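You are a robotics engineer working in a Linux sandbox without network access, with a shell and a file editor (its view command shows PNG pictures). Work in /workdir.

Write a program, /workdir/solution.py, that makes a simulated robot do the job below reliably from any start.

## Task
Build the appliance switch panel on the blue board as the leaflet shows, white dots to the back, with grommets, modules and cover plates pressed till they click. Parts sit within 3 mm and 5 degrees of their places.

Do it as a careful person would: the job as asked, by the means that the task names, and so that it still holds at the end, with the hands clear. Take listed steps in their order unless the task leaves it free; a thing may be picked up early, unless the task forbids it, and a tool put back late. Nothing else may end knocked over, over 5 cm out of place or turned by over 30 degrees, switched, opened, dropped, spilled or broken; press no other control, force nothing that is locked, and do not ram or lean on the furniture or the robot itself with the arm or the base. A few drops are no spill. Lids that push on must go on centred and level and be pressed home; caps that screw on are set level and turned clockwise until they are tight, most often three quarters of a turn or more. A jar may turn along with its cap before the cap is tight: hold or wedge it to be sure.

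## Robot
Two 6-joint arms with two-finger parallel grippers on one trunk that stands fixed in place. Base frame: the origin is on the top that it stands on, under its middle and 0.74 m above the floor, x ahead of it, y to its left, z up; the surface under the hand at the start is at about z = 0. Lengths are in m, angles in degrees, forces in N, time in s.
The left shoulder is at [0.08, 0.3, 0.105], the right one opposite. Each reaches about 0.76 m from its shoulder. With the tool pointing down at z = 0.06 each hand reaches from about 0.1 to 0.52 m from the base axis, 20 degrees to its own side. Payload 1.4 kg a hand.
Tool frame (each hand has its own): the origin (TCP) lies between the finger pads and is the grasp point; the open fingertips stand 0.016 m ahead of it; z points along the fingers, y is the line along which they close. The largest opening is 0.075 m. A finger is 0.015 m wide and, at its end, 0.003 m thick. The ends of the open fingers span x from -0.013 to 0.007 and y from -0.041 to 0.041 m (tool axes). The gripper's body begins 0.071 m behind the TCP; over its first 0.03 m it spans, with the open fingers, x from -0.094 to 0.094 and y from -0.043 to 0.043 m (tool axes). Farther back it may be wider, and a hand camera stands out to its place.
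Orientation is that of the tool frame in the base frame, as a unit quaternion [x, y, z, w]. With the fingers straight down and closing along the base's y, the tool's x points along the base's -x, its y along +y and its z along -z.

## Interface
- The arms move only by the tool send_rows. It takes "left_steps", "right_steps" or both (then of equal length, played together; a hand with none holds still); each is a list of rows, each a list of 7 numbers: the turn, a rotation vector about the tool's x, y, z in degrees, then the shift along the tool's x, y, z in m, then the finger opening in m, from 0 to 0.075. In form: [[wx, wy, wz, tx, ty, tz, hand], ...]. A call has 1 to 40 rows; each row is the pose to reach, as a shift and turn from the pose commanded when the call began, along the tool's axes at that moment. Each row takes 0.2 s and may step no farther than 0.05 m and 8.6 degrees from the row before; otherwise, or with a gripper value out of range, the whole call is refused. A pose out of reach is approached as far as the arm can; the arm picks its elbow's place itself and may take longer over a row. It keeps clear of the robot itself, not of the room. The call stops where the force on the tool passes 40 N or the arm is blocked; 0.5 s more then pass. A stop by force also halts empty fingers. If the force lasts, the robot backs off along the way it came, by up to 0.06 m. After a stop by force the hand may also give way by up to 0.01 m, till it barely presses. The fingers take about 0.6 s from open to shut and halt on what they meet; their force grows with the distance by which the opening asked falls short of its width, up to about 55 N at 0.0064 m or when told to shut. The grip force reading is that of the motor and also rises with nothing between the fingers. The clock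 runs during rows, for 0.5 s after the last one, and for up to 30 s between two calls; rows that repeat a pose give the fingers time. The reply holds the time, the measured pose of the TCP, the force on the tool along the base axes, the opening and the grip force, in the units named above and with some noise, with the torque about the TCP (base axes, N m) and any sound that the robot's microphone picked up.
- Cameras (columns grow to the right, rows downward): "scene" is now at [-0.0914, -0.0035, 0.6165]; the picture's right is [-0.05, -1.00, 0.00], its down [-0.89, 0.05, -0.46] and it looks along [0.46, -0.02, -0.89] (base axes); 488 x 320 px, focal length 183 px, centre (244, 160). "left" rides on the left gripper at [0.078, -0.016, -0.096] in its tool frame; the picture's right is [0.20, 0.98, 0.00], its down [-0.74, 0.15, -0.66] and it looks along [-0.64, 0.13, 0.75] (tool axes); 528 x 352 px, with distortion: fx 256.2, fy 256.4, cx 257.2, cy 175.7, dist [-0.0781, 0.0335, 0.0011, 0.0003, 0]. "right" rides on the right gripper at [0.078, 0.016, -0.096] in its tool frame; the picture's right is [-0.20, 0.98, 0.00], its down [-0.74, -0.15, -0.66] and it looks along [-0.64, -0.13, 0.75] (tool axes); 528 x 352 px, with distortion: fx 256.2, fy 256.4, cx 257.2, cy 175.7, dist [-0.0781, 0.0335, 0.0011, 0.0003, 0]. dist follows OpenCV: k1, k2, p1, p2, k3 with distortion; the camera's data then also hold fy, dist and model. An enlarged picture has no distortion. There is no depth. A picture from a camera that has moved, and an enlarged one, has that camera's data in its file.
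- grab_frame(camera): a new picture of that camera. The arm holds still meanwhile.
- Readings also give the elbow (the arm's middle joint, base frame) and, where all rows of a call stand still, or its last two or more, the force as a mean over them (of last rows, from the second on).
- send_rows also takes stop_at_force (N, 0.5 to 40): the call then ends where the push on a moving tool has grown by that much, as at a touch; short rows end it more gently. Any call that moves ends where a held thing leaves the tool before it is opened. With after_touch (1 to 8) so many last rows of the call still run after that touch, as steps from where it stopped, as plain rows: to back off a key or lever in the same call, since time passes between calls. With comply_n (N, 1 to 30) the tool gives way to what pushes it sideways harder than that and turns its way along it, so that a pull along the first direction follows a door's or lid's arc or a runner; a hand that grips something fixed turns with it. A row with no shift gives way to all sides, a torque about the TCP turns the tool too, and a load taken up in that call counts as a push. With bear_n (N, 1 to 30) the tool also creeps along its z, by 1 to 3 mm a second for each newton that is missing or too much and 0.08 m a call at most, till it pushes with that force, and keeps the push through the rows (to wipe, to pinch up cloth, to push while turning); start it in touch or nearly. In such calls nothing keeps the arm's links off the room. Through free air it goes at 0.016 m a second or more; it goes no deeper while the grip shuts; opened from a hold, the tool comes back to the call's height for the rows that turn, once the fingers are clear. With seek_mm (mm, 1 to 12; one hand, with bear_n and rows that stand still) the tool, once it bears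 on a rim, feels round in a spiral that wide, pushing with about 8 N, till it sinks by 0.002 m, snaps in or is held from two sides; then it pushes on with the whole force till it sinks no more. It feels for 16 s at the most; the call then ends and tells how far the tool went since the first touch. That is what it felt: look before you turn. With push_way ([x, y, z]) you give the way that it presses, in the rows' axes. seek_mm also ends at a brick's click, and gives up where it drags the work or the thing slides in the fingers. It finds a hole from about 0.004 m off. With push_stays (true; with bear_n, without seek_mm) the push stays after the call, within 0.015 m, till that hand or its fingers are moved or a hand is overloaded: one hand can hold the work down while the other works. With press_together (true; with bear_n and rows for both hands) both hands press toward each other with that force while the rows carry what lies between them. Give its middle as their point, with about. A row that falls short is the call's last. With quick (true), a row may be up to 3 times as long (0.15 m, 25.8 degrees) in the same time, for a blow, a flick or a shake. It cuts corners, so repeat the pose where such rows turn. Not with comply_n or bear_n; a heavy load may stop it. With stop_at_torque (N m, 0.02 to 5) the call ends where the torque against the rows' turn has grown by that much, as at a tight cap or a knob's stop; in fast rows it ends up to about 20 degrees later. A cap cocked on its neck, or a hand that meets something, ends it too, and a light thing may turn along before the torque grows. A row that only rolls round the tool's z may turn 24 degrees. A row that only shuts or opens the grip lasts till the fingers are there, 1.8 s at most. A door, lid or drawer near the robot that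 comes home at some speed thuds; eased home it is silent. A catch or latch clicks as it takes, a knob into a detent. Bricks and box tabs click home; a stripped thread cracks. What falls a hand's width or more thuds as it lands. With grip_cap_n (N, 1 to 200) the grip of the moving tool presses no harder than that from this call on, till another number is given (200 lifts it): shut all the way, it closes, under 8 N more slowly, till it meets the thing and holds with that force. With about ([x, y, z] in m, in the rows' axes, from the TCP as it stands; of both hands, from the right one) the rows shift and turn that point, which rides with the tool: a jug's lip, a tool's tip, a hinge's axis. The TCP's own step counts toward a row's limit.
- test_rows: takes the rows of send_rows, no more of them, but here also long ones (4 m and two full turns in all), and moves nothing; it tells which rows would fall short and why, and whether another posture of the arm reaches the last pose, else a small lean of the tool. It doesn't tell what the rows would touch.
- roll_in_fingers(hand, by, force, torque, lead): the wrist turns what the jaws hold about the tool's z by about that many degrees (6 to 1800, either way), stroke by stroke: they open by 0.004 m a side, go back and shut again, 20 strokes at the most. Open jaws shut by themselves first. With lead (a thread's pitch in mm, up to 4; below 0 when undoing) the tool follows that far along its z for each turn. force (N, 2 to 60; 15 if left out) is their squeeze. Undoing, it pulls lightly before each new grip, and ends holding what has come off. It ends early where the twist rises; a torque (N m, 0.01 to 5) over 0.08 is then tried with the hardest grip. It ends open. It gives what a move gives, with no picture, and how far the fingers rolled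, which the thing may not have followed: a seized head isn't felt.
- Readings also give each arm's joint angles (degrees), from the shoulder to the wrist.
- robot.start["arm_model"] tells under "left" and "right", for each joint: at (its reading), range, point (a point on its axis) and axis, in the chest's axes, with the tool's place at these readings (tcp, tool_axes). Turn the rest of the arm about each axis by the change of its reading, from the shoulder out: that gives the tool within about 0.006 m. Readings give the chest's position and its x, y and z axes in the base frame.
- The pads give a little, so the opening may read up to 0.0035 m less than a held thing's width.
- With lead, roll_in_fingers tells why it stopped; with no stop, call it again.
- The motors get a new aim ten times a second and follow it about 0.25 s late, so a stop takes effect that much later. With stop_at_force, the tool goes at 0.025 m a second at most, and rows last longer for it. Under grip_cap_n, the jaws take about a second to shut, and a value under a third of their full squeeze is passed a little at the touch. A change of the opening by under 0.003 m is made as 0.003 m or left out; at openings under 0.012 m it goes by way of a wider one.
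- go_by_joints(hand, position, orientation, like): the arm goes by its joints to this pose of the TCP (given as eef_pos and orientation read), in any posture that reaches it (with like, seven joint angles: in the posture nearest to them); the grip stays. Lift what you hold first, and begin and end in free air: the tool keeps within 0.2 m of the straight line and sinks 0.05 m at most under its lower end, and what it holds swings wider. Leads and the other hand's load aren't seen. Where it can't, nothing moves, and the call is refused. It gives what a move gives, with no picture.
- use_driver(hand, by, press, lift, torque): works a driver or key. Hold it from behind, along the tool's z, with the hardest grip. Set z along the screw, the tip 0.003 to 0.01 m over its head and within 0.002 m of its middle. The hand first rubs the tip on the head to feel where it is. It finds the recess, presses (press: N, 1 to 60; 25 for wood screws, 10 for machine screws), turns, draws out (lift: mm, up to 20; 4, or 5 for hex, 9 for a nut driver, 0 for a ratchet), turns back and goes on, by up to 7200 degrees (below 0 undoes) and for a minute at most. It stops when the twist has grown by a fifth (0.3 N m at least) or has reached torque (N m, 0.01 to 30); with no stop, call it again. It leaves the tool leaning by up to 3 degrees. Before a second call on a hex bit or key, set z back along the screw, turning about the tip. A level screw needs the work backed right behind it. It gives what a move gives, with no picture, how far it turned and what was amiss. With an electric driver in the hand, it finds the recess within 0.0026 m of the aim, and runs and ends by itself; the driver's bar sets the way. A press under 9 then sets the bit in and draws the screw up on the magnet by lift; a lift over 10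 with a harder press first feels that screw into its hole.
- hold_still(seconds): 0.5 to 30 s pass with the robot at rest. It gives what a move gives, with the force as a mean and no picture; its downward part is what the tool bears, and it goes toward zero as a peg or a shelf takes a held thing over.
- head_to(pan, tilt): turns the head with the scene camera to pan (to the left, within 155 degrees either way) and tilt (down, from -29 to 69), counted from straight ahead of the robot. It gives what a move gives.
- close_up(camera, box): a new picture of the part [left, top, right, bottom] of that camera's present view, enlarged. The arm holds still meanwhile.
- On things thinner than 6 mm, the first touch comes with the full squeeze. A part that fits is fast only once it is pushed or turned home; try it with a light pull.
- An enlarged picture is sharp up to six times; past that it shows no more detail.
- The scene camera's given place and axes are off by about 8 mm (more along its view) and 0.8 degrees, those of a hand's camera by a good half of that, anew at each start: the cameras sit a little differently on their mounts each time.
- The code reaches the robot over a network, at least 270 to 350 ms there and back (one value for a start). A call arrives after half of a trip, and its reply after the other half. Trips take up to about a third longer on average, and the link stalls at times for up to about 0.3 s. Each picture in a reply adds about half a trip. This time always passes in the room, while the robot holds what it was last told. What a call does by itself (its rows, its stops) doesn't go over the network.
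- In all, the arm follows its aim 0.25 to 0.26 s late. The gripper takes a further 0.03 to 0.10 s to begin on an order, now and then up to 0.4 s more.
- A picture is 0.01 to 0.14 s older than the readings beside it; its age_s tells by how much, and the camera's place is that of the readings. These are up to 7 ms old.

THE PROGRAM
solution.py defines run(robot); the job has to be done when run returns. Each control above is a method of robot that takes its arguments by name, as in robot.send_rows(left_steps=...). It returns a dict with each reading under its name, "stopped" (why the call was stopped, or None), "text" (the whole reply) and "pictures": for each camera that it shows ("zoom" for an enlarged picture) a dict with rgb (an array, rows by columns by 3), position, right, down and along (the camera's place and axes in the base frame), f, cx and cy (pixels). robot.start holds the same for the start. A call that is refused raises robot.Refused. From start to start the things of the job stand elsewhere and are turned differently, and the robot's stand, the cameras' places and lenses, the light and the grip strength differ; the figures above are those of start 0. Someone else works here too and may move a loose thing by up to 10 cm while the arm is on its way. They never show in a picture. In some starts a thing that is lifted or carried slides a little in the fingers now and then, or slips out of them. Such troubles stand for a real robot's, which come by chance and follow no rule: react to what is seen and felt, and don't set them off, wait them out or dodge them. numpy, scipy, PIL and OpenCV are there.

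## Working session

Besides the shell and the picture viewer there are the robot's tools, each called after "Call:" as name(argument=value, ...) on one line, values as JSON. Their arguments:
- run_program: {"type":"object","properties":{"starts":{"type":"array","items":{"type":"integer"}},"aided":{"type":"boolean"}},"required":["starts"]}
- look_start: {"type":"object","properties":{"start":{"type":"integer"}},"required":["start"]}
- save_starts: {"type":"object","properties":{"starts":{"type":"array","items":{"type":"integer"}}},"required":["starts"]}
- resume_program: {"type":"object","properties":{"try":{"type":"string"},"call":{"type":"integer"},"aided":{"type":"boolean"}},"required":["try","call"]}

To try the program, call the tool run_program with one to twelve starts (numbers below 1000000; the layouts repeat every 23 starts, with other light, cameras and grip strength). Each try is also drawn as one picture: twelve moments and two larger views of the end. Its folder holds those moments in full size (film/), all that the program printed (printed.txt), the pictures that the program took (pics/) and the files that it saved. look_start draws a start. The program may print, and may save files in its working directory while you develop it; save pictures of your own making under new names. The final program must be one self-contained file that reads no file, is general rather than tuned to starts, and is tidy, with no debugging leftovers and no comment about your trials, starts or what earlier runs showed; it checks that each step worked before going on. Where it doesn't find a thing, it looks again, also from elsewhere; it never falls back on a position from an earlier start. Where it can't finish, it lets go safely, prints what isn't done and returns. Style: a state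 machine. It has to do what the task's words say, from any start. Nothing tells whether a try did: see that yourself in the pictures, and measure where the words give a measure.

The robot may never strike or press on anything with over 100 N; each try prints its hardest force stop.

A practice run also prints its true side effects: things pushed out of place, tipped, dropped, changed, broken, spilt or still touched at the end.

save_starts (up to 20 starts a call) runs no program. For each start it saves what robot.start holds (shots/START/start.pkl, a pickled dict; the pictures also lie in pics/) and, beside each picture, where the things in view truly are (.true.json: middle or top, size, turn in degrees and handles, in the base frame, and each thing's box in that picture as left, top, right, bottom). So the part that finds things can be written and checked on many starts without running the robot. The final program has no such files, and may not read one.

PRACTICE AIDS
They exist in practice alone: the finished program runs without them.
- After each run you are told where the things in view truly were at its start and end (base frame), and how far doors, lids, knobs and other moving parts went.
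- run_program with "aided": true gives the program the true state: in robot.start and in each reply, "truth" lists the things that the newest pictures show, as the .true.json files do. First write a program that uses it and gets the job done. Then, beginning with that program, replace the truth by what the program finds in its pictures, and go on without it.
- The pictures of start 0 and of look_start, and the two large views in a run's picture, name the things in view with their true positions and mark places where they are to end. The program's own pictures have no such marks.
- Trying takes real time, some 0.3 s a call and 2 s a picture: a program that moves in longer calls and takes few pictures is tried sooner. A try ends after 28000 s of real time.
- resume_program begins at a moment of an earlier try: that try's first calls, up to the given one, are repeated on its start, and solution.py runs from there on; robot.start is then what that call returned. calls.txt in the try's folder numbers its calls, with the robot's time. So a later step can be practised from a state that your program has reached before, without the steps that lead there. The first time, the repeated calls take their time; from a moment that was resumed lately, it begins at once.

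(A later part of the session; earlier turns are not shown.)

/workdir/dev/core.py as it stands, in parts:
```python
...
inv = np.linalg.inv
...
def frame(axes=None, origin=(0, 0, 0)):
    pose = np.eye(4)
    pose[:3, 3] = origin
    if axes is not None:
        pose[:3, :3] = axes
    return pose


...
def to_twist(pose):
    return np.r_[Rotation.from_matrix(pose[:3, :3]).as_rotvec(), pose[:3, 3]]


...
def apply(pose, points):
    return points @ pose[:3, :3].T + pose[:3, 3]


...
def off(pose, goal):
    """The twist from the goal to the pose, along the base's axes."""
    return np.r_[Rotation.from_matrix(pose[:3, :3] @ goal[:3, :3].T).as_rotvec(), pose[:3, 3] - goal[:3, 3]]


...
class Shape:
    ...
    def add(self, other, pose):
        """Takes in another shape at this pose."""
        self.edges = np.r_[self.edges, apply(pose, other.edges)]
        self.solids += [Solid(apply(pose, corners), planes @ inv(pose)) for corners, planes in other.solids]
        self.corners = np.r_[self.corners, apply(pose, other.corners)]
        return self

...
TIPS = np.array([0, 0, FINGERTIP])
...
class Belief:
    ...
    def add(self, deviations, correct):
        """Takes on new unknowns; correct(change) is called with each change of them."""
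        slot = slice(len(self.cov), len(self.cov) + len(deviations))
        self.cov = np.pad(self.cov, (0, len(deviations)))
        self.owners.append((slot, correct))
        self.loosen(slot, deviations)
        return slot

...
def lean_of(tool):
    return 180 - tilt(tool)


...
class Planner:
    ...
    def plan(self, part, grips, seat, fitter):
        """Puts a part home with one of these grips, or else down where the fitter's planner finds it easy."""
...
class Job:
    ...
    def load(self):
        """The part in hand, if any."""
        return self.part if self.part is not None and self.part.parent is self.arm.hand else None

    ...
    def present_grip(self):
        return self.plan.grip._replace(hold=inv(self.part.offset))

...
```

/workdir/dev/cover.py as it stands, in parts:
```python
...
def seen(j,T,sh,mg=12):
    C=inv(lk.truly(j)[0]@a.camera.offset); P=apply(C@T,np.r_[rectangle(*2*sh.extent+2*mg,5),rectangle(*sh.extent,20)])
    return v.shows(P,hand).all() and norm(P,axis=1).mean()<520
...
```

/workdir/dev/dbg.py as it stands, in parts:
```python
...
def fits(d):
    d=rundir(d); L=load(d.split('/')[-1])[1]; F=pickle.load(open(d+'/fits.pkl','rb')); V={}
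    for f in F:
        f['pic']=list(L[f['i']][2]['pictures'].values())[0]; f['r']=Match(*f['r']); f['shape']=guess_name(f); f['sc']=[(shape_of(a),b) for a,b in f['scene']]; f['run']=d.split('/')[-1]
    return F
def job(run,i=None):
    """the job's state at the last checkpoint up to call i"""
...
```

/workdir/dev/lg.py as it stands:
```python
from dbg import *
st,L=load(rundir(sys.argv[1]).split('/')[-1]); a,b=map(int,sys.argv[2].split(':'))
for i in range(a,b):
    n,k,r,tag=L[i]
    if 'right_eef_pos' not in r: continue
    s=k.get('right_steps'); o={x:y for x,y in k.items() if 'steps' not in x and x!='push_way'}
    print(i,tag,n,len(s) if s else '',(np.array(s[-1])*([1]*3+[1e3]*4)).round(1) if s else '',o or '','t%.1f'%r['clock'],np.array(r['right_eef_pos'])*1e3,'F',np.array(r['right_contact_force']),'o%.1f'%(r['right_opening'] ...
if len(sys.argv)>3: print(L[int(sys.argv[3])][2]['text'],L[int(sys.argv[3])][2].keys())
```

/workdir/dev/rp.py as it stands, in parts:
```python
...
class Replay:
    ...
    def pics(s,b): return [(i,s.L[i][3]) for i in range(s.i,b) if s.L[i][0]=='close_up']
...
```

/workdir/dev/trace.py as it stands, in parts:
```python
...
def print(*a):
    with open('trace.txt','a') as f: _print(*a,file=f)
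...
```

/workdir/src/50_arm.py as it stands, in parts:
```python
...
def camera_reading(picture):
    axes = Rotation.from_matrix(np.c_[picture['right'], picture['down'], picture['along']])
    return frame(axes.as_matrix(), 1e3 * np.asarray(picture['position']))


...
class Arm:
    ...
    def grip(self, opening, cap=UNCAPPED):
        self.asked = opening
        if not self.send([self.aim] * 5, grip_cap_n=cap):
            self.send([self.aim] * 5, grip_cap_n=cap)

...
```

```bash
cd /workdir/dev; export OMP_NUM_THREADS=1; python3 - <<'E'
from dbg import *
R=pickle.load(open('/tmp/pr.pkl','rb')); seen=set()
for r in R:
    run=r[0][:3]+':'+r[0].split('start')[1]
    if r[0]>'029' and (r[5][1:]==[0]*6 or r[5][6]<-1.2) and (run,r[2],tuple(r[5])) not in seen:
        seen.add((run,r[2],tuple(r[5])))
        J=job(run,r[1]); 
        if J.load is None: print(run,r[1],r[2],r[3],'c',r[5]); continue
        h=J.present_grip.hold; print(run,r[1],r[2],r[3],'o',r[5][0],'tips',apply(h,TIPS),'off',off(h,J.plan.grip.hold)*U,'lean %.0f'%lean_of(h))
E
python3 lg.py 033:50 100:114; python3 lg.py 033:53 100:112;  python3 lg.py 033:48 222:233
```

```text
029:27 493 fuse 23.1 o 35.2 tips [-0.01 -0.01 26.13] off [ 0.02 -0.01 -0.07 -0.02 -0.02 -0.41] lean 10
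029:27 883 cover 17.4 o 58.5 tips [-0.94 -0.12  4.34] off [-0.07 -0.09 -0.13 -0.96 -0.11 -2.28] lean 6
029:31 313 switch 26.4 c [40.9, -0.21, 0.11, 0.35, 0.16, 0.09, -1.52]
029:31 852 cover 19.1 o 58.7 tips [ 0.24 -0.02  4.18] off [-0.14  0.08 -0.01  0.05 -0.    0.05] lean 6
029:35 275 switch 29.3 c [40.8, 0.19, 0.18, -0.07, 0.39, 0.0, -1.21]
029:35 315 switch 17.7 o 40.8 tips [ 0.17 -0.06 23.7 ] off [ 0.15  0.45 -0.04  0.3  -0.1  -1.8 ] lean 0
029:35 488 fuse 25.7 o 35.4 tips [ 0.26 -0.04 24.9 ] off [ 0.09  0.13  0.04  0.29 -0.06 -0.6 ] lean 0
029:35 782 cover 14.3 o 58.8 tips [49.65  0.05  3.92] off [-0.05  0.02 -0.    0.    0.03 -0.03] lean 10
029:37 1025 cover 20.5 o 58.5 tips [ 0.43 -0.12  3.72] off [-0.3  -0.26 -0.05  0.36 -0.04 -2.9 ] lean 6
029:40 145 grommet 18.7 c [25.4, 0.14, -0.53, -0.42, -0.01, -0.38, -1.23]
029:40 354 switch 25.2 c [40.7, -0.44, 0.28, -0.28, 0.68, -0.03, -1.57]
029:41 446 blank 21.2 c [40.6, -0.23, 0.63, 0.21, 0.38, 0.08, -1.5]
029:41 567 fuse 24.3 c [40.6, -0.02, 0.04, 0.09, -0.12, -0.1, -1.31]
029:41 890 cover 27.4 o 58.6 tips [ 0.04 -0.07  4.76] off [-0.1  -0.31  0.   -0.05 -0.05 -1.86] lean 6
029:42 520 fuse 23.1 o 39.0 tips [-0.58  1.56 24.74] off [-3.45  0.25  0.38 -0.51  2.52 -0.79] lean 3
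030:9 705 switch 27.4 o 38.4 tips [-0.15  1.33 24.48] off [-3.6  -0.11  1.04 -0.19  2.34 -1.05] lean 4
032:15 124 grommet 10.8 o 26.0 tips [-0.44 -0.18 11.87] off [-0.16  0.15 -0.18 -0.4  -0.14  1.87] lean 0
032:15 821 fuse 22.0 c [40.7, -0.07, 0.12, 0.12, 0.14, -0.01, -1.39]
032:15 1273 cover 22.6 c [58.5, -0.01, -0.03, 0.2, 0.88, -0.03, -1.23]
032:23 565 switch 19.7 o 40.9 tips [ 0.38 -0.03 23.67] off [-0.34  0.42  0.31  0.5   0.06 -1.83] lean 1
032:23 816 fuse 22.4 c [40.5, -0.13, 0.23, -0.08, -0.71, 0.15, -1.24]
032:23 857 fuse 16.4 o 38.9 tips [ 0.96 -1.57 24.71] off [ 3.44  0.52  0.71  1.11 -2.53 -0.82] lean 3
032:23 1302 cover 17.3 c [58.5, -0.04, -0.14, -0.0, -0.3, -0.15, -1.21]
032:3 93 grommet 25.9 c [25.0, 0.12, -0.11, -0.06, 0.97, -0.4, -1.25]
032:3 718 switch 20.3 o 34.9 tips [-0.28 -0.02 25.13] off [ 0.7   0.23 -0.1  -1.48 -0.08 -2.38] lean 0
032:7 871 fuse 20.3 o 35.4 tips [-0.62  0.02 27.43] off [ 1.18 -7.34 -1.38 -2.67 -0.32  1.38] lean 2
033:46 480 switch 18.1 c [40.8, -0.18, 0.06, 0.01, 0.14, 0.02, -1.46]
033:46 741 fuse 21.5 o 40.8 tips [ 0.9  -0.13 23.6 ] off [ 0.35 -0.18 -0.19  0.85 -0.23 -1.9 ] lean 0
033:46 1084 cover 18.3 o 58.6 tips [ 0.67 -0.09  5.21] off [-0.1  -0.14 -0.07  0.63 -0.07 -2.63] lean 18
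033:47 369 switch 18.2 o 40.9 tips [-0.04  0.02 23.65] off [-0.02  0.57 -0.26  0.12  0.03 -1.85] lean 1
033:47 520 fuse 19.5 c [38.6, 2.71, 0.24, -0.57, 0.56, -1.72, -1.21]
033:47 569 fuse 22.9 o 40.9 tips [-0.66 -0.05 23.52] off [ 0.22 -0.43 -0.37 -0.79 -0.11 -1.98] lean 0
033:47 609 fuse 18.8 o 40.9 tips [ 0.03  0.18 23.34] off [ 0.05 -0.19 -0.19 -0.02  0.17 -2.16] lean 0
033:48 129 grommet 18.4 o 25.9 tips [-0.38 -0.26 12.83] off [-0.    0.18 -0.1  -0.33 -0.26  2.83] lean 0
033:48 250 switch None o 41.0 tips [ 0.51 -0.07 21.7 ] off [-0.09  0.22  0.11  0.57 -0.05 -3.8 ] lean 0
033:48 512 blank 22.6 c [40.7, -0.31, -0.31, 0.29, 0.24, 0.02, -1.6]
033:48 550 fuse 23.2 c [40.7, -0.16, 0.26, -0.03, 0.57, -0.06, -1.29]
033:49 412 switch 26.7 o 40.6 tips [-0.32 -0.03 24.2 ] off [ 0.22  0.09  0.5  -0.29 -0.11 -1.93] lean 6
033:49 501 blank 26.2 o 38.9 tips [ 0.19 -1.07 24.37] off [ 4.6   0.82  0.42  0.42 -2.35 -1.19] lean 5
033:49 544 fuse 23.0 c [40.6, 0.21, 0.28, 0.2, 0.18, -0.09, -1.21]
033:49 584 fuse 19.2 o 40.6 tips [ 0.74 -0.05 23.47] off [ 0.01  0.32  0.3   0.83 -0.05 -2.03] lean 0
033:50 127 grommet None o 24.8 tips [-0.15 -0.11  7.58] off [ 0.09 -0.04 -0.82 -0.16 -0.13 -2.42] lean 0
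033:51 273 switch 19.7 c [40.6, 0.11, -0.24, -0.03, -0.09, -0.05, -1.33]
033:51 498 blank 22.1 o 41.0 tips [ 0.37  0.03 22.86] off [-0.62  0.27  0.15  0.45  0.2  -2.64] lean 1
033:51 543 fuse 19.3 o 39.0 tips [ 0.94 -1.33 24.69] off [ 4.07 -0.15  0.86  0.91 -2.47 -0.85] lean 4
033:51 581 fuse 18.8 c [40.6, 0.05, 0.76, -0.01, -0.66, -0.02, -1.46]
033:52 368 switch 21.8 o 35.2 tips [-1.36  0.04 27.3 ] off [-0.12  0.65  0.36 -1.18  0.08  1.8 ] lean 1
033:52 472 switch 17.9 o 40.8 tips [-0.38  0.03 23.45] off [ 0.02  0.53  0.44 -0.23  0.02 -2.06] lean 1
033:52 561 fuse 21.7 c [40.8, 0.05, 0.05, 0.38, 0.8, -0.04, -1.31]
033:52 601 fuse 19.1 o 40.8 tips [ 0.2  -0.01 23.13] off [-0.24  0.04  0.44  0.21  0.06 -2.37] lean 0
033:52 875 cover 22.3 c [58.4, -0.31, -0.17, 0.39, -0.29, 0.09, -1.53]
033:53 124 grommet None o 26.2 tips [ 0.25 -0.23  7.01] off [ 0.28 -0.3  -0.02  0.17 -0.31 -2.99] lean 0
033:54 83 grommet 22.1 o 25.0 tips [ 1.03 -0.23  7.92] off [ 0.19 -0.31 -0.37  0.95 -0.28 -2.08] lean 0
033:54 130 grommet None o 25.9 tips [ 1.9  -0.39  7.29] off [-0.07  0.23 -0.53  1.96 -0.37 -2.71] lean 0
033:54 346 switch 18.5 c [40.9, -0.07, 0.31, -0.03, 1.62, 0.07, -1.35]
033:54 432 switch 22.8 o 40.9 tips [ 0.35  0.04 22.07] off [-0.5   0.52 -0.03  0.49  0.18 -3.43] lean 1
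033:55 102 grommet 15.3 c [25.8, -0.39, -0.12, -0.38, 0.75, -0.02, -1.42]
033:55 737 cover 19.6 c [58.5, -0.09, -0.07, 0.04, -0.53, -0.02, -1.56]
033:55 824 cover 22.0 o 58.5 tips [-0.23  0.01  4.14] off [ 0.    0.09  0.28 -0.21  0.02 -2.49] lean 6
033:56 141 grommet 28.9 c [26.0, 0.12, -0.09, -0.23, 1.3, -0.16, -1.23]
033:56 311 switch 20.7 o 38.5 tips [ 0.5  -1.01 23.41] off [ 4.75 -0.69  0.53  0.31 -2.33 -2.15] lean 5
033:56 398 switch 24.3 o 40.8 tips [ 0.53  0.08 23.52] off [-0.09  0.14 -0.12  0.57  0.1  -1.98] lean 0
033:56 438 blank 24.6 c [40.8, -0.62, 0.47, 0.15, 1.62, 0.27, -1.69]
033:56 481 fuse 18.7 c [40.8, -0.07, -0.22, 0.26, -0.11, -0.0, -1.53]
033:56 684 fuse 24.3 o 40.8 tips [ 0.37 -0.02 23.69] off [ 0.33  0.16  0.25  0.41 -0.11 -1.81] lean 0
033:56 909 cover 14.7 o 58.5 tips [-0.65  0.06  5.98] off [ 0.3  -0.42  0.08 -0.76 -0.02 -1.84] lean 18
033:57 143 grommet 23.0 o 25.0 tips [ 0.07 -0.22  8.13] off [ 0.15 -0.62 -0.38 -0.1  -0.26 -1.87] lean 1
033:57 596 switch 21.0 o 41.0 tips [-1.67 -0.11 23.65] off [ 0.45  0.2   0.12 -1.62 -0.23 -1.85] lean 0
033:57 642 blank 19.9 o 35.2 tips [ 0.82 -0.09 27.64] off [ 0.17  0.59  0.48  0.99 -0.14  2.14] lean 1
033:57 992 cover 22.5 c [58.6, -0.01, -0.56, 0.12, 0.26, -0.05, -1.39]
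100 approach send_rows 1 [ -0.5   0.4  -0.4  -1.7   0.8 -12.9  31. ]  t163.3 [ 399.4 -128.7  104.2] F [-0.6 -0.7 -0.1] o31.1 g 0.1 
101 approach send_rows 13 [  0.9  -0.7  89.3 165.3 -82.3  33.7  39. ]  t166.8 [ 473.  -294.    63.1] F [ 1.4 -0.7  0.5] o38.8 g 0.0 
103 approach send_rows 4 [-0.  -0.2  0.9 -1.6 -4.2 17.5 39. ]  t169.0 [ 475.5 -297.8   48.4] F [ 1.8 -0.9  0.3] o38.8 g 0.0 
105 approach send_rows 5 [-0.   0.2  0.   1.5 -0.6 24.9 39. ]  t171.4 [ 473.9 -298.1   24.8] F [2.6 0.4 0. ] o38.8 g 0.0 
106 approach send_rows 3 [ 0.1 -0.  -0.1 -0.4  0.4  1.3 39. ]  t172.9 [ 475.2 -296.5   23.9] F [ 2.7 -0.3  0.9] o38.8 g 0.0 
108 grasp send_rows 5 [ 0.  0. -0.  0. -0.  0.  0.] {'grip_cap_n': 12} t176.3 [ 474.8 -297.8   21. ] F [-1.2 -0.2  1. ] o25.2 g 14.4 
109 grasp send_rows 5 [ 0.  0. -0.  0. -0.  0.  0.] {'grip_cap_n': 200} t178.2 [ 474.9 -298.1   21.1] F [0.6 0.9 0.4] o24.8 g 52.7 
110 grasp send_rows 3 [ -0.   -0.   -0.   -0.1   0.3 -10.    0. ]  t179.6 [ 474.9 -298.    28.7] F [-1.2 -0.2 -1. ] o24.8 g 52.3 
113 carry send_rows 3 [  0.    0.3  -0.   -0.5   1.1 -44.9   0. ]  t182.5 [ 474.7 -297.5   78.5] F [-2.9  0.  -1.7] o24.8 g 52.1 
100 approach send_rows 3 [ 0.4  0.3  0.1  1.2 -1.3 -4.  39. ]  t149.1 [ 500.2 -269.9   24.2] F [ 1.   1.1 -0.2] o38.6 g 0.1 
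101 approach send_rows 3 [-0.1  0.2  0.1  1.  -0.7 -0.  39. ]  t150.7 [ 501.1 -269.6   25.2] F [-3.8 -1.2  0.8] o38.6 g 0.1 
102 approach send_rows 3 [-0.2 -0.   0.1  0.3 -0.1  1.  39. ]  t152.1 [ 501.9 -270.1   26.1] F [0.1 0.  0.3] o38.6 g 0.1 
104 approach send_rows 3 [-0.4 -0.1  0.3 -0.2  0.4  1.5 39. ]  t154.1 [ 501.4 -270.5   26.2] F [ 0.8 -0.7 -0.5] o38.6 g 0.1 
105 approach send_rows 3 [-0.1 -0.1 -0.1 -0.3 -0.2  1.6 39. ]  t155.6 [ 501.3 -270.7   25.7] F [-0.5  0.7  0. ] o38.6 g 0.0 
106 approach send_rows 3 [ 0.1 -0.  -0.1 -0.1 -0.2  1.1 39. ]  t157.0 [ 502.7 -270.8   25.3] F [-0.1  0.1 -0.5] o38.6 g 0.0 
107 approach send_rows 3 [-0.1 -0.  -0.  -0.5  1.1  0.7 39. ]  t158.5 [ 502.  -270.5   24.1] F [-0.3 -0.1  0.3] o38.6 g 0.1 
108 grasp send_rows 5 [ 0. -0. -0.  0.  0.  0.  0.] {'grip_cap_n': 12} t161.3 [ 500.4 -270.3   22.2] F [-1.1 -0.2 -0.4] o26.2 g 15.0 
109 grasp send_rows 5 [ 0. -0. -0.  0.  0.  0.  0.] {'grip_cap_n': 200} t163.2 [ 500.6 -270.4   22.2] F [-0.6 -0.9  0.3] o26.2 g 57.3 
110 grasp send_rows 3 [ -0.   -0.    0.    0.3   0.1 -10.    0. ]  t164.6 [ 500.6 -270.6   28.7] F [-0.7 -0.5 -0.3] o26.2 g 57.9 
223 approach send_rows 4 [-0.6  0.1 -0.2  1.2  2.6 21.4 47.6]  t336.2 [ 456.5 -334.7   62.3] F [-1.5  0.1  0. ] o47.5 g 0.1 
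225 approach send_rows 4 [ 0.3  0.2  0.1  0.5 -0.2 23.  47.6]  t338.4 [ 457.3 -335.7   40.3] F [0.1 0.2 0.3] o47.5 g 0.0 
227 approach send_rows 3 [ 0.1 -0.   0.1 -0.4 -0.3  1.  47.6]  t340.6 [ 457.2 -335.9   39.3] F [1.9 0.1 0.7] o47.5 g 0.0 
228 grasp send_rows 5 [ 0. -0. -0.  0.  0.  0.  0.] {'grip_cap_n': 12} t343.0 [ 456.3 -336.1   36.4] F [-0.2  0.1  1. ] o41.7 g 7.8 
229 grasp send_rows 5 [ 0. -0. -0.  0.  0.  0.  0.] {'grip_cap_n': 200} t344.8 [ 456.7 -336.1   36. ] F [-0.7  0.7  0.3] o41.0 g 55.6 
230 grasp send_rows 3 [ -0.   -0.    0.    0.1  -0.2 -10.    0. ]  t346.2 [ 455.7 -335.3   41.9] F [-2.  -0.1 -0.8] o41.0 g 56.2 
231 grasp send_rows 3 [ 0.5  0.  -0.1  0.  -1.1 -4.2  0. ]  t347.7 [ 456.7 -335.3   46.1] F [-0.3 -0.1 -0.9] o41.0 g 56.1 
```

```bash
cd /workdir/dev; export OMP_NUM_THREADS=1; python3 - <<'E'
import pickle,numpy as np,glob
np.set_printoptions(precision=1,suppress=True,linewidth=200)
for runs in (('029','030','032'),('033',)):
    rows=[]; rel=[]
    for d in sorted(glob.glob('/workdir/runs/0[23][0-9]_*/log.pkl')):
        if d.split('/')[-2][:3] not in runs: continue
        s,log=pickle.load(open(d,'rb')); last=None
        for i,(n,k,r,t) in enumerate(log):
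            if n=='send_rows' and 'right_steps' in k:
                if t=='grasp' and last is not None and last[1]=='approach':
                    p=np.array(r['right_eef_pos']); rows.append((1e3*(p[2]-last[0]['right_eef_pos'][2]),1e3*np.hypot(*(p-last[0]['right_eef_pos'])[:2]),r['clock']-last[0]['clock'],last[2],np.hypot(p[0]-.08,p[1]+.3)))
                last=(r,t,k['right_steps'][-1][5]*1e3)
    a=np.array(rows); print(runs,len(a))
    for j,n in enumerate(('dz','dxy','dt')): print('  ',n,np.percentile(a[:,j],[0,2,10,25,50,75,90,98,100]))
    for lo,hi in ((0,.22),(.22,.3),(.3,.37),(.37,1)):
        b=a[(a[:,4]>lo)&(a[:,4]<=hi)]; print('   reach',lo,hi,len(b),np.percentile(b[:,0],[2,25,50,75,98]))
E
```

```text
('029', '030', '032') 380
   dz [-2.3 -1.2 -0.6 -0.3  0.   0.3  0.9  2.2  4.6]
   dxy [0.  0.1 0.1 0.3 0.5 0.8 1.2 2.2 6. ]
   dt [1.1 2.  2.  2.1 2.7 2.9 3.  3.1 3.3]
   reach 0 0.22 82 [-0.9 -0.2 -0.1  0.1  1.8]
   reach 0.22 0.3 88 [-1.  -0.3 -0.1  0.2  2.2]
   reach 0.3 0.37 82 [-0.8 -0.2  0.1  0.6  3.6]
   reach 0.37 1 128 [-1.8 -0.3  0.   0.3  2.1]
('033',) 192
   dz [-3.1 -2.7 -1.6 -1.1 -0.3  0.2  0.9  2.2  3.1]
   dxy [0.1 0.1 0.3 0.4 0.7 1.  1.3 1.7 2.5]
   dt [1.9 2.3 2.6 2.8 3.2 3.4 3.6 3.8 3.9]
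   reach 0 0.22 49 [-1.3 -0.8 -0.2  0.2  0.6]
   reach 0.22 0.3 43 [-1.8 -1.1 -0.2  0.5  1.3]
   reach 0.3 0.37 36 [-2.1 -1.1 -0.3 -0.1  0.5]
   reach 0.37 1 64 [-2.9 -1.4 -0.3  0.5  2.5]
```

```bash
cd /workdir/dev; export OMP_NUM_THREADS=1; python3 - <<'E'
import pickle,numpy as np,glob
np.set_printoptions(precision=1,suppress=True,linewidth=200)
s,log=pickle.load(open('/workdir/runs/033_start50/log.pkl','rb'))
L=[(i,r['clock'],np.array(r['left_eef_pos'])*1e3,r['left_joint angles']) for i,(n,k,r,t) in enumerate(log) if 'left_eef_pos' in r]
for x in L[:8]+L[60:72]: print(x[0],x[1],x[2],x[3])
print()
for i in range(101,111):
    n,k,r,t=log[i]
    if n=='send_rows': print(i,r['clock'],np.array(r['right_eef_pos'])*1e3,r['right_joint angles'])
    else: print(i,n,np.array(r['pictures']['zoom']['position'])*1e3)
E
python3 lg.py 033:55 406:417
```

```text
0 3.5 [176.2 437.2 198. ] [-49.6, -30.2, 0.0, 110.3, 75.0, 90.3, 0.6]
1 10.1 [175.9 437.6 198. ] [-49.8, -30.2, 0.0, 110.3, 74.9, 90.3, 0.6]
3 12.3 [175.9 437.6 198. ] [-49.8, -30.2, 0.0, 110.3, 74.9, 90.3, 0.6]
4 14.6 [175.9 437.6 197.9] [-49.8, -30.2, 0.0, 110.3, 74.9, 90.3, 0.6]
6 17.5 [175.9 437.6 197.9] [-49.8, -30.2, 0.0, 110.3, 74.9, 90.3, 0.6]
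19 42.2 [176.1 437.5 198.1] [-49.7, -30.2, 0.0, 110.3, 74.9, 90.3, 0.5]
29 54.3 [176.2 437.6 198.2] [-49.7, -30.2, 0.0, 110.2, 74.9, 90.3, 0.5]
37 66.3 [176.2 437.6 198.3] [-49.7, -30.2, 0.0, 110.2, 74.9, 90.3, 0.5]
129 207.9 [176.  437.6 198.4] [-49.8, -30.2, 0.0, 110.2, 74.9, 90.2, 0.4]
130 209.6 [176.  437.6 198.4] [-49.8, -30.2, 0.0, 110.2, 74.9, 90.2, 0.4]
131 211.2 [176.  437.6 198.4] [-49.8, -30.2, 0.0, 110.2, 74.9, 90.2, 0.4]
132 212.9 [176.  437.6 198.4] [-49.8, -30.2, 0.0, 110.2, 74.9, 90.2, 0.4]
133 214.5 [176.  437.6 198.4] [-49.8, -30.2, 0.0, 110.2, 74.9, 90.2, 0.4]
134 216.4 [176.  437.6 198.4] [-49.8, -30.2, 0.0, 110.2, 74.9, 90.2, 0.4]
135 218.0 [176.  437.6 198.4] [-49.8, -30.2, 0.0, 110.2, 74.9, 90.2, 0.4]
136 219.9 [176.  437.6 198.4] [-49.8, -30.2, 0.0, 110.2, 74.9, 90.2, 0.4]
137 221.1 [175.8 437.8 198.4] [-49.8, -30.2, 0.0, 110.2, 74.9, 90.2, 0.3]
138 222.8 [175.8 437.8 198.4] [-49.8, -30.2, 0.0, 110.2, 74.9, 90.2, 0.3]
139 224.5 [175.8 437.8 198.4] [-49.8, -30.2, 0.0, 110.2, 74.9, 90.2, 0.3]
141 226.7 [175.8 437.8 198.4] [-49.8, -30.2, 0.0, 110.2, 74.9, 90.2, 0.3]

101 166.8 [ 473.  -294.    63.1] [0.2, 44.1, 0.0, 57.6, 78.0, 88.7, 1.3]
102 close_up [ 394.1 -278.7  159.9]
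103 169.0 [ 475.5 -297.8   48.4] [-0.4, 44.2, 0.0, 60.8, 74.2, 88.7, 1.5]
104 close_up [ 396.  -281.7  143.7]
105 171.4 [ 473.9 -298.1   24.8] [-0.4, 44.5, 0.0, 65.6, 69.4, 88.7, 1.5]
106 172.9 [ 475.2 -296.5   23.9] [-0.2, 44.6, 0.0, 65.7, 69.0, 88.7, 1.5]
107 close_up [ 395.4 -282.3  118. ]
108 176.3 [ 474.8 -297.8   21. ] [-0.4, 44.9, 0.0, 65.8, 68.8, 88.7, 1.6]
109 178.2 [ 474.9 -298.1   21.1] [-0.4, 44.9, 0.0, 65.8, 68.8, 88.7, 1.6]
110 179.6 [ 474.9 -298.    28.7] [-0.4, 44.8, 0.0, 64.2, 70.6, 88.7, 1.6]
407 approach send_rows 4 [-0.5  0.2 -0.1  0.6  1.9 21.6 47.6]  t662.0 [ 377.7 -285.1   62.5] F [0.2 0.3 0.6] o47.9 g 0.1 
409 approach send_rows 4 [ 0.2  0.   0.  -0.4  0.1 21.7 47.6]  t664.4 [ 378.3 -285.2   41.1] F [-0.7 -0.5 -0.1] o47.9 g 0.1 
411 grasp send_rows 5 [ 0. -0.  0. -0.  0.  0.  0.] {'grip_cap_n': 12} t667.5 [ 377.8 -285.6   39.6] F [ 0.5 -0.1  0.5] o41.4 g 10.9 
412 grasp send_rows 5 [ 0. -0.  0. -0.  0.  0.  0.] {'grip_cap_n': 200} t669.5 [ 377.8 -285.5   39.6] F [-0.3 -0.6 -0.5] o40.7 g 53.6 
413 grasp send_rows 3 [ -0.    0.    0.    0.2  -0.3 -10.    0. ]  t670.9 [ 380.1 -285.3   42.4] F [2.  1.3 2.2] o35.3 g 54.4 stopped in row 3 (right hand): the force on the tool passed its limit at 40 N (the readings are from after the stop); the commanded pose is now the measured one
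414 recover send_rows 3 [ 0.  0. -0.  0.  0. -0.  0.]  t672.4 [ 380.  -284.9   42.3] F [1.4 0.2 1.3] o35.3 g 54.2 
416 carry send_rows 5 [ -0.    0.2  -0.    0.7  -2.9 -79.9   0. ]  t675.5 [ 376.8 -285.2  117.1] F [ 1.4 -0.4  0.1] o0.0 g 40.1 stopped in row 5 (right hand): the held thing left the tool; the commanded pose is now the measured one
```

```bash
cd /workdir/dev; export OMP_NUM_THREADS=1; python3 - <<'E'
from dbg import *
np.set_printoptions(precision=2,suppress=True,linewidth=200)
def rd(r): return frame(Rotation.from_quat(r['right_orientation']).as_matrix(),1e3*np.array(r['right_eef_pos']))
import collections
D=collections.defaultdict(list); G=[]; S=collections.defaultdict(list)
for d in sorted(glob.glob('/workdir/runs/033_*/log.pkl')):
    s,log=pickle.load(open(d,'rb')); last=None
    C=inv(rd(s))@camera_reading(s['pictures']['right']); pics=[]
    for i,(n,k,r,t) in enumerate(log):
        if n=='send_rows' and 'right_steps' in k:
            if t=='grasp' and last and last[1]=='approach' and pics: G.append(np.r_[off(pics[-1],rd(last[0]))[3:],off(rd(r),pics[-1])[3:],last[2]])
            last=(r,t,k['right_steps'][-1][5]*1e3); pics=[]
        if n=='close_up' and k['camera']=='right' and last:
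            p=r['pictures']['zoom']
            # undo the zoom's own turn, if any
            T=camera_reading(p)@inv(C)
            if not pics: D[t].append(off(T,rd(last[0]))*U)
            else: S[min(len(pics),5)].append(off(T,pics[-1])*U)
            pics.append(T)
for t,v in list(D.items())+sorted(S.items()):
    v=np.array(v); print(t,len(v),'rms',np.sqrt((v**2).mean(0)),'p99',np.percentile(abs(v),99,axis=0))
G=np.array(G); print(np.corrcoef(G[:,2],G[:,5])[0,1],np.polyfit(G[:,2],G[:,5],1),G[:,5].std())
print(G[np.argsort(G[:,5])][:12])
E
```

```text
search 105 rms [0.09 0.11 0.08 0.69 0.58 0.44] p99 [0.21 0.36 0.19 1.48 1.48 1.  ]
approach 593 rms [0.1  0.11 0.1  0.65 0.66 0.41] p99 [0.28 0.26 0.29 1.6  1.7  1.61]
grasp 191 rms [0.1  0.11 0.08 0.68 0.68 0.34] p99 [0.22 0.3  0.19 1.57 1.73 0.94]
set_down 21 rms [0.09 0.12 0.1  0.65 0.6  0.5 ] p99 [0.21 0.24 0.22 1.56 1.36 1.08]
align 661 rms [0.09 0.1  0.09 0.7  0.7  0.31] p99 [0.24 0.26 0.28 1.57 1.59 1.02]
insert 212 rms [0.09 0.1  0.07 0.65 0.63 0.23] p99 [0.22 0.25 0.15 1.34 1.23 0.64]
check 47 rms [0.1  0.1  0.08 0.75 0.8  0.37] p99 [0.23 0.28 0.19 1.49 2.07 1.26]
hunt 71 rms [0.08 0.12 0.11 0.69 0.51 0.52] p99 [0.18 0.34 0.24 1.48 1.01 1.41]
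swap 2 rms [0.11 0.11 0.1  0.27 0.26 0.69] p99 [0.12 0.14 0.11 0.37 0.31 0.78]
1 177 rms [0.01 0.02 0.02 0.1  0.11 0.12] p99 [0.04 0.07 0.08 0.34 0.35 0.37]
2 136 rms [0.01 0.01 0.01 0.06 0.04 0.08] p99 [0.02 0.04 0.02 0.14 0.11 0.31]
3 125 rms [0.01 0.   0.01 0.05 0.05 0.06] p99 [0.02 0.02 0.01 0.11 0.12 0.13]
4 112 rms [0.01 0.   0.02 0.07 0.08 0.07] p99 [0.04 0.02 0.02 0.35 0.11 0.28]
5 250 rms [0.   0.   0.   0.03 0.03 0.04] p99 [0.01 0.01 0.01 0.11 0.11 0.11]
-0.24163780196191723 [-0.8  -0.47] 1.0271504773306066
[[-1.09 -0.12 -0.03 -0.01 -0.08 -2.57 23.94]
 [ 0.11 -0.7   0.34 -0.21  0.5  -2.34 21.19]
 [-0.42 -0.01  0.32 -0.58  0.21 -2.32  0.82]
 [ 0.3  -0.15  0.26 -0.7   0.35 -2.26 21.92]
 [-0.6  -0.48 -0.08 -0.2   0.88 -2.12 22.19]
 [ 0.72  0.41  0.4  -1.22 -0.11 -2.1  21.54]
 [-0.03  0.32  0.24 -0.37  0.18 -2.04 22.36]
 [-0.41 -0.37  0.48 -0.39  0.27 -1.98 25.11]
 [ 0.41 -1.05 -0.16 -0.71  0.65 -1.94 20.82]
 [-0.01 -0.89  0.55  0.11  2.59 -1.85 22.71]
 [ 0.36 -1.18 -0.47 -0.36 -0.12 -1.83 -2.56]
 [ 1.03  0.49  0.   -2.03  0.01 -1.8   1.49]]
```

```bash
cd /workdir/dev; export OMP_NUM_THREADS=1; python3 - <<'E'
from dbg import *
np.set_printoptions(precision=2,suppress=True,linewidth=200)
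def rd(r): return frame(Rotation.from_quat(r['right_orientation']).as_matrix(),1e3*np.array(r['right_eef_pos']))
import collections
S=collections.defaultdict(list); P=[]
for d in sorted(glob.glob('/workdir/runs/03[23]_*/log.pkl')):
    s,log=pickle.load(open(d,'rb')); last=None; A=[]
    C=inv(rd(s))@camera_reading(s['pictures']['right']); pics=[]
    for i,(n,k,r,t) in enumerate(log):
        if n=='send_rows' and 'right_steps' in k:
            st=np.array(k['right_steps']); still=np.abs(st[:,:6]).max()<1e-6
            if still and last: S[t,'after pic' if pics else 'after still' if last[2] else 'after move',d.split('/')[-2][:3] if t=='grasp' else ''].append(off(rd(r),pics[-1] if pics else rd(last[0]))*U)
            last=(r,t,still,st); pics=[]
        if n=='close_up' and k['camera']=='right' and last:
            T=camera_reading(r['pictures']['zoom'])@inv(C)
            if not pics:
                A.append(to_twist(inv(rd(last[0]))@T)*U); st=last[3]
                P.append(np.r_[A[-1],(st[-1]-(st[-2] if len(st)>1 else 0))[:6]*[1,1,1,1e3,1e3,1e3],last[2]])
            pics.append(T)
    A=np.array(A)
    if len(S)and d[-9] in '07': print(d.split('/')[-2],'mean',A.mean(0),'std',A.std(0))
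for t,v in sorted(S.items()):
    v=np.array(v); print(t,len(v),'mean',v.mean(0)[3:],'std',v.std(0))
P=np.array(P); m=(np.abs(P[:,9:12]).max(1)<7)&(P[:,12]==0)
for j in (3,4,5): print(j,np.corrcoef(P[m,j],P[m,6+j])[0,1],np.polyfit(P[m,6+j],P[m,j],1))
print('after still',P[P[:,12]==1,:6].std(0))
print(log[10][2]['pictures']['zoom'])
E
```

```text
032_start7 mean [-0.03  0.08  0.06  0.38 -0.76  0.13] std [0.11 0.08 0.08 0.55 0.63 0.33]
033_start47 mean [ 0.02 -0.06  0.02 -0.73  0.05  0.15] std [0.09 0.07 0.07 0.5  0.62 0.26]
033_start50 mean [ 0.01 -0.03  0.04  0.14  0.87  0.44] std [0.06 0.07 0.08 0.45 0.54 0.39]
033_start57 mean [ 0.01  0.03  0.03  0.63 -0.32 -0.06] std [0.06 0.06 0.06 0.45 0.47 0.23]
('choose', 'after move', '') 33 mean [-0.17 -0.01  0.45] std [0.15 0.14 0.07 0.53 0.53 0.58]
('choose', 'after pic', '') 44 mean [-0.01  0.04  0.21] std [0.16 0.18 0.12 0.81 0.77 0.69]
('choose', 'after still', '') 130 mean [0.01 0.04 0.11] std [0.09 0.08 0.06 0.25 0.21 0.23]
('grasp', 'after move', '032') 58 mean [0.05 0.   0.25] std [0.18 0.26 0.13 0.97 0.68 1.16]
('grasp', 'after move', '033') 55 mean [-0.18 -0.07 -0.07] std [0.14 0.16 0.13 0.65 0.56 1.1 ]
('grasp', 'after pic', '032') 76 mean [-0.01  0.14  0.18] std [0.15 0.21 0.16 0.8  0.63 1.05]
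('grasp', 'after pic', '033') 137 mean [-0.19  0.05 -0.45] std [0.19 0.2  0.12 0.77 0.76 1.03]
('grasp', 'after still', '032') 2 mean [-1.15  0.3  -0.9 ] std [0.26 0.27 0.02 1.35 0.1  0.8 ]
('grasp', 'after still', '033') 194 mean [0.02 0.01 0.04] std [0.07 0.11 0.09 0.3  0.23 0.28]
('release', 'after move', '') 235 mean [-0.07 -0.19 -0.58] std [0.23 0.28 0.14 0.91 0.68 1.89]
('search', 'after move', '') 18 mean [ 0.14 -0.14  0.22] std [0.1  0.13 0.2  0.49 0.45 0.31]
('search', 'after pic', '') 18 mean [-0.11 -0.26 -0.23] std [0.09 0.1  0.15 0.51 0.85 0.46]
('set_down', 'after move', '') 50 mean [ 0.04 -0.04 -0.09] std [0.12 0.15 0.07 0.57 0.34 0.72]
3 0.01529989269596518 [0.01 0.12]
4 -0.029498691830839845 [-0.01 -0.1 ]
5 0.07106333849673103 [ 0.01 -0.  ]
after still [0.09 0.09 0.06 0.65 0.67 0.41]
{'position': array([ 0.26, -0.19,  0.39]), 'right': array([ 0.9 , -0.32,  0.29]), 'down': array([-0.32, -0.95, -0.04]), 'along': array([ 0.29, -0.06, -0.96]), 'f': 634.4, 'cx': 668.0, 'cy': 457.0, 'age_s': 0.053}
```

```bash
cd /workdir/dev; export OMP_NUM_THREADS=1; python3 - <<'E'
from dbg import *
import collections,os
D=collections.defaultdict(list)
for d in sorted(glob.glob('/workdir/runs/0*/fits.pkl')):
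    run=d.split('/')[-2]
    if run<'029': continue
    F=pickle.load(open(d,'rb')); s,log=pickle.load(open(d.replace('fits','log'),'rb'))
    for f in F:
        if f['by'].startswith('identify<discover') and f['r'][4]>0.5 and f['r'][3]>0.45:
            cam=camera_reading(list(log[f['i']][2]['pictures'].values())[0]); p=(cam@f['r'][0])[:3,3]
            D[f['shape']].append((round(f['r'][3],2),round(f['r'][4],2),run[:3]+':'+run.split('start')[1],f['i'],p.round().astype(int).tolist()))
for k,v in D.items():
    print(k,len(v),np.histogram([x[0] for x in v if x[1]>.75],np.arange(.45,1.01,.05))[0])
    print('    ',[x for x in sorted(v) if .55<=x[0]<.7 and x[1]>.75][:14])
R=pickle.load(open('/tmp/pr.pkl','rb'))
for kinds in (('grommet',),('switch',),('blank','fuse')):
    z=[r[5][6] for r in R if r[2] in kinds and '029'<r[0]<'033' and r[5][1:]!=[0]*6]; o=[r[5][0] for r in R if r[2] in kinds and '029'<r[0]<'033']
    print(kinds,len(z),np.percentile(z,[0,5,25,50,75,95,100]),np.mean(np.array(o)>38))
E
```

```text
board 32 [ 0  0  0  0  0  1  2  6  8 14  0]
     []
yoke 187 [21 18  9  4  1  8 12 17 20  8  0]
     [(np.float64(0.55), np.float64(0.79), '030:9', 10, [172, 53, 3]), (np.float64(0.55), np.float64(0.86), '033:49', 53, [266, 58, 10]), (np.float64(0.55), np.float64(0.86), '033:49', 54, [266, 57, 11]), (np.float64(0.56), np.float64(0.79), '032:7', 43, [269, 82, -7]), (np.float64(0.56), np.float64(0.83), '032:3', 44, [245, 41, -29]), (np.float64(0.56), np.float64(0.88), '029:38', 49, [306, 68, -6]), (np.float64(0.59), np.float64(0.82), '033:51', 44, [253, 43, -19]), (np.float64(0.59), np.float64(0.83), '032:15', 40, [309, 68, 6]), (np.float64(0.59), np.float64(0.84), '030:15', 43, [309, 68, 6]), (np.float64(0.6), np.float64(0.91), '033:57', 54, [278, 58, -1]), (np.float64(0.6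), np.float64(1.0), '030:23', 43, [300, 122, -6]), (np.float64(0.61), np.float64(1.0), '029:37', 51, [291, 104, 5]), (np.float64(0.64), np.float64(1.0), '033:46', 44, [299, 124, -3]), (np.float64(0.65), np.float64(1.0), '030:3', 67, [268, 91, 6])]
switch 284 [  1   1   0   6  20  68 111  47  10   0   0]
     [(np.float64(0.63), np.float64(1.0), '030:3', 16, [518, -417, 16]), (np.float64(0.63), np.float64(1.0), '030:3', 16, [519, -417, 16]), (np.float64(0.63), np.float64(1.0), '032:3', 15, [519, -415, 16]), (np.float64(0.63), np.float64(1.0), '032:3', 15, [519, -415, 16]), (np.float64(0.64), np.float64(1.0), '030:3', 15, [491, -341, 13]), (np.float64(0.64), np.float64(1.0), '030:3', 15, [491, -341, 13]), (np.float64(0.65), np.float64(0.76), '029:23', 33, [287, -408, 1]), (np.float64(0.65), np.float64(0.76), '029:23', 33, [287, -408, 2]), (np.float64(0.65), np.float64(1.0), '030:3', 155, [513, -421, 8]), (np.float64(0.66), np.float64(1.0), '030:3', 155, [513, -420, 8]), (np.float64(0.66), np.float64(1.0), '032:3', 16, [491, -340, 13]), (np.float64(0.66), np.float64(1.0), '032:3', 16, [491, -340, 13]), (np.float64(0.66), np.float64(1.0), '033:51', 75, [276, -419, 4]), (np.float64(0.66), np.float64(1.0), '033:51', 75, [276, -419, 4])]
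grommet 76 [ 7  0  0  0  0  0  3 14 37 10  0]
     []
carrier 179 [29 17 20  6  1  0 12 36 38 12  0]
     [(np.float64(0.55), np.float64(1.0), '032:7', 16, [271, 49, 8]), (np.float64(0.55), np.float64(1.0), '033:47', 32, [172, 3, 32]), (np.float64(0.55), np.float64(1.0), '033:49', 22, [262, 7, 16]), (np.float64(0.55), np.float64(1.0), '033:57', 24, [284, 16, 23]), (np.float64(0.56), np.float64(1.0), '029:35', 18, [177, 45, 18]), (np.float64(0.56), np.float64(1.0), '029:37', 16, [281, 37, -1]), (np.float64(0.56), np.float64(1.0), '033:50', 15, [318, 8, 7]), (np.float64(0.56), np.float64(1.0), '033:55', 16, [179, 64, -10]), (np.float64(0.57), np.float64(0.86), '033:49', 63, [308, 289, 0]), (np.float64(0.57), np.float64(1.0), '029:40', 20, [589, -230, 15]), (np.float64(0.57), np.float64(1.0), '033:47', 28, [163, 23, 36]), (np.float64(0.58), np.float64(0.99), '033:57', 19, [147, 36, 12]), (np.float64(0.58), np.float64(1.0), '029:39', 18, [250, 42, 10]), (np.float64(0.58), np.float64(1.0), '029:39', 19, [138, -35, 19])]
blank 76 [17 20  1  1  1  9 15  9  1  0  0]
     [(np.float64(0.58), np.float64(1.0), '033:47', 37, [174, 5, 19]), (np.float64(0.6), np.float64(1.0), '029:39', 21, [137, -32, 1]), (np.float64(0.69), np.float64(1.0), '033:48', 46, [402, -286, -8])]
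fuse 112 [ 0  0  0  1  0  0  1 14 52 32  2]
     [(np.float64(0.62), np.float64(1.0), '033:47', 51, [392, -336, 18])]
cover 115 [ 0  0  7  2  0  3 21 23 14  3  0]
     [(np.float64(0.55), np.float64(0.92), '029:38', 872, [414, -9, 8]), (np.float64(0.55), np.float64(0.92), '029:38', 919, [410, -11, 8]), (np.float64(0.56), np.float64(0.9), '029:38', 897, [416, -11, 7]), (np.float64(0.57), np.float64(0.96), '029:38', 882, [412, -9, 10]), (np.float64(0.58), np.float64(0.9), '029:38', 830, [416, -11, 8]), (np.float64(0.58), np.float64(0.93), '029:38', 931, [414, -9, 8]), (np.float64(0.59), np.float64(0.91), '029:38', 842, [414, -9, 8]), (np.float64(0.61), np.float64(0.84), '029:38', 946, [417, -10, 6]), (np.float64(0.62), np.float64(0.83), '029:38', 860, [413, -10, 13])]
('grommet',) 37 [-1.25 -1.13 -0.61 -0.4  -0.03  0.52  0.83] 0.0
('switch',) 61 [-1.57 -1.14 -0.24  0.3   0.63  1.18  1.66] 0.27692307692307694
('blank', 'fuse') 59 [-1.5  -1.25 -0.34  0.14  0.41  1.01  1.25] 0.265625
```

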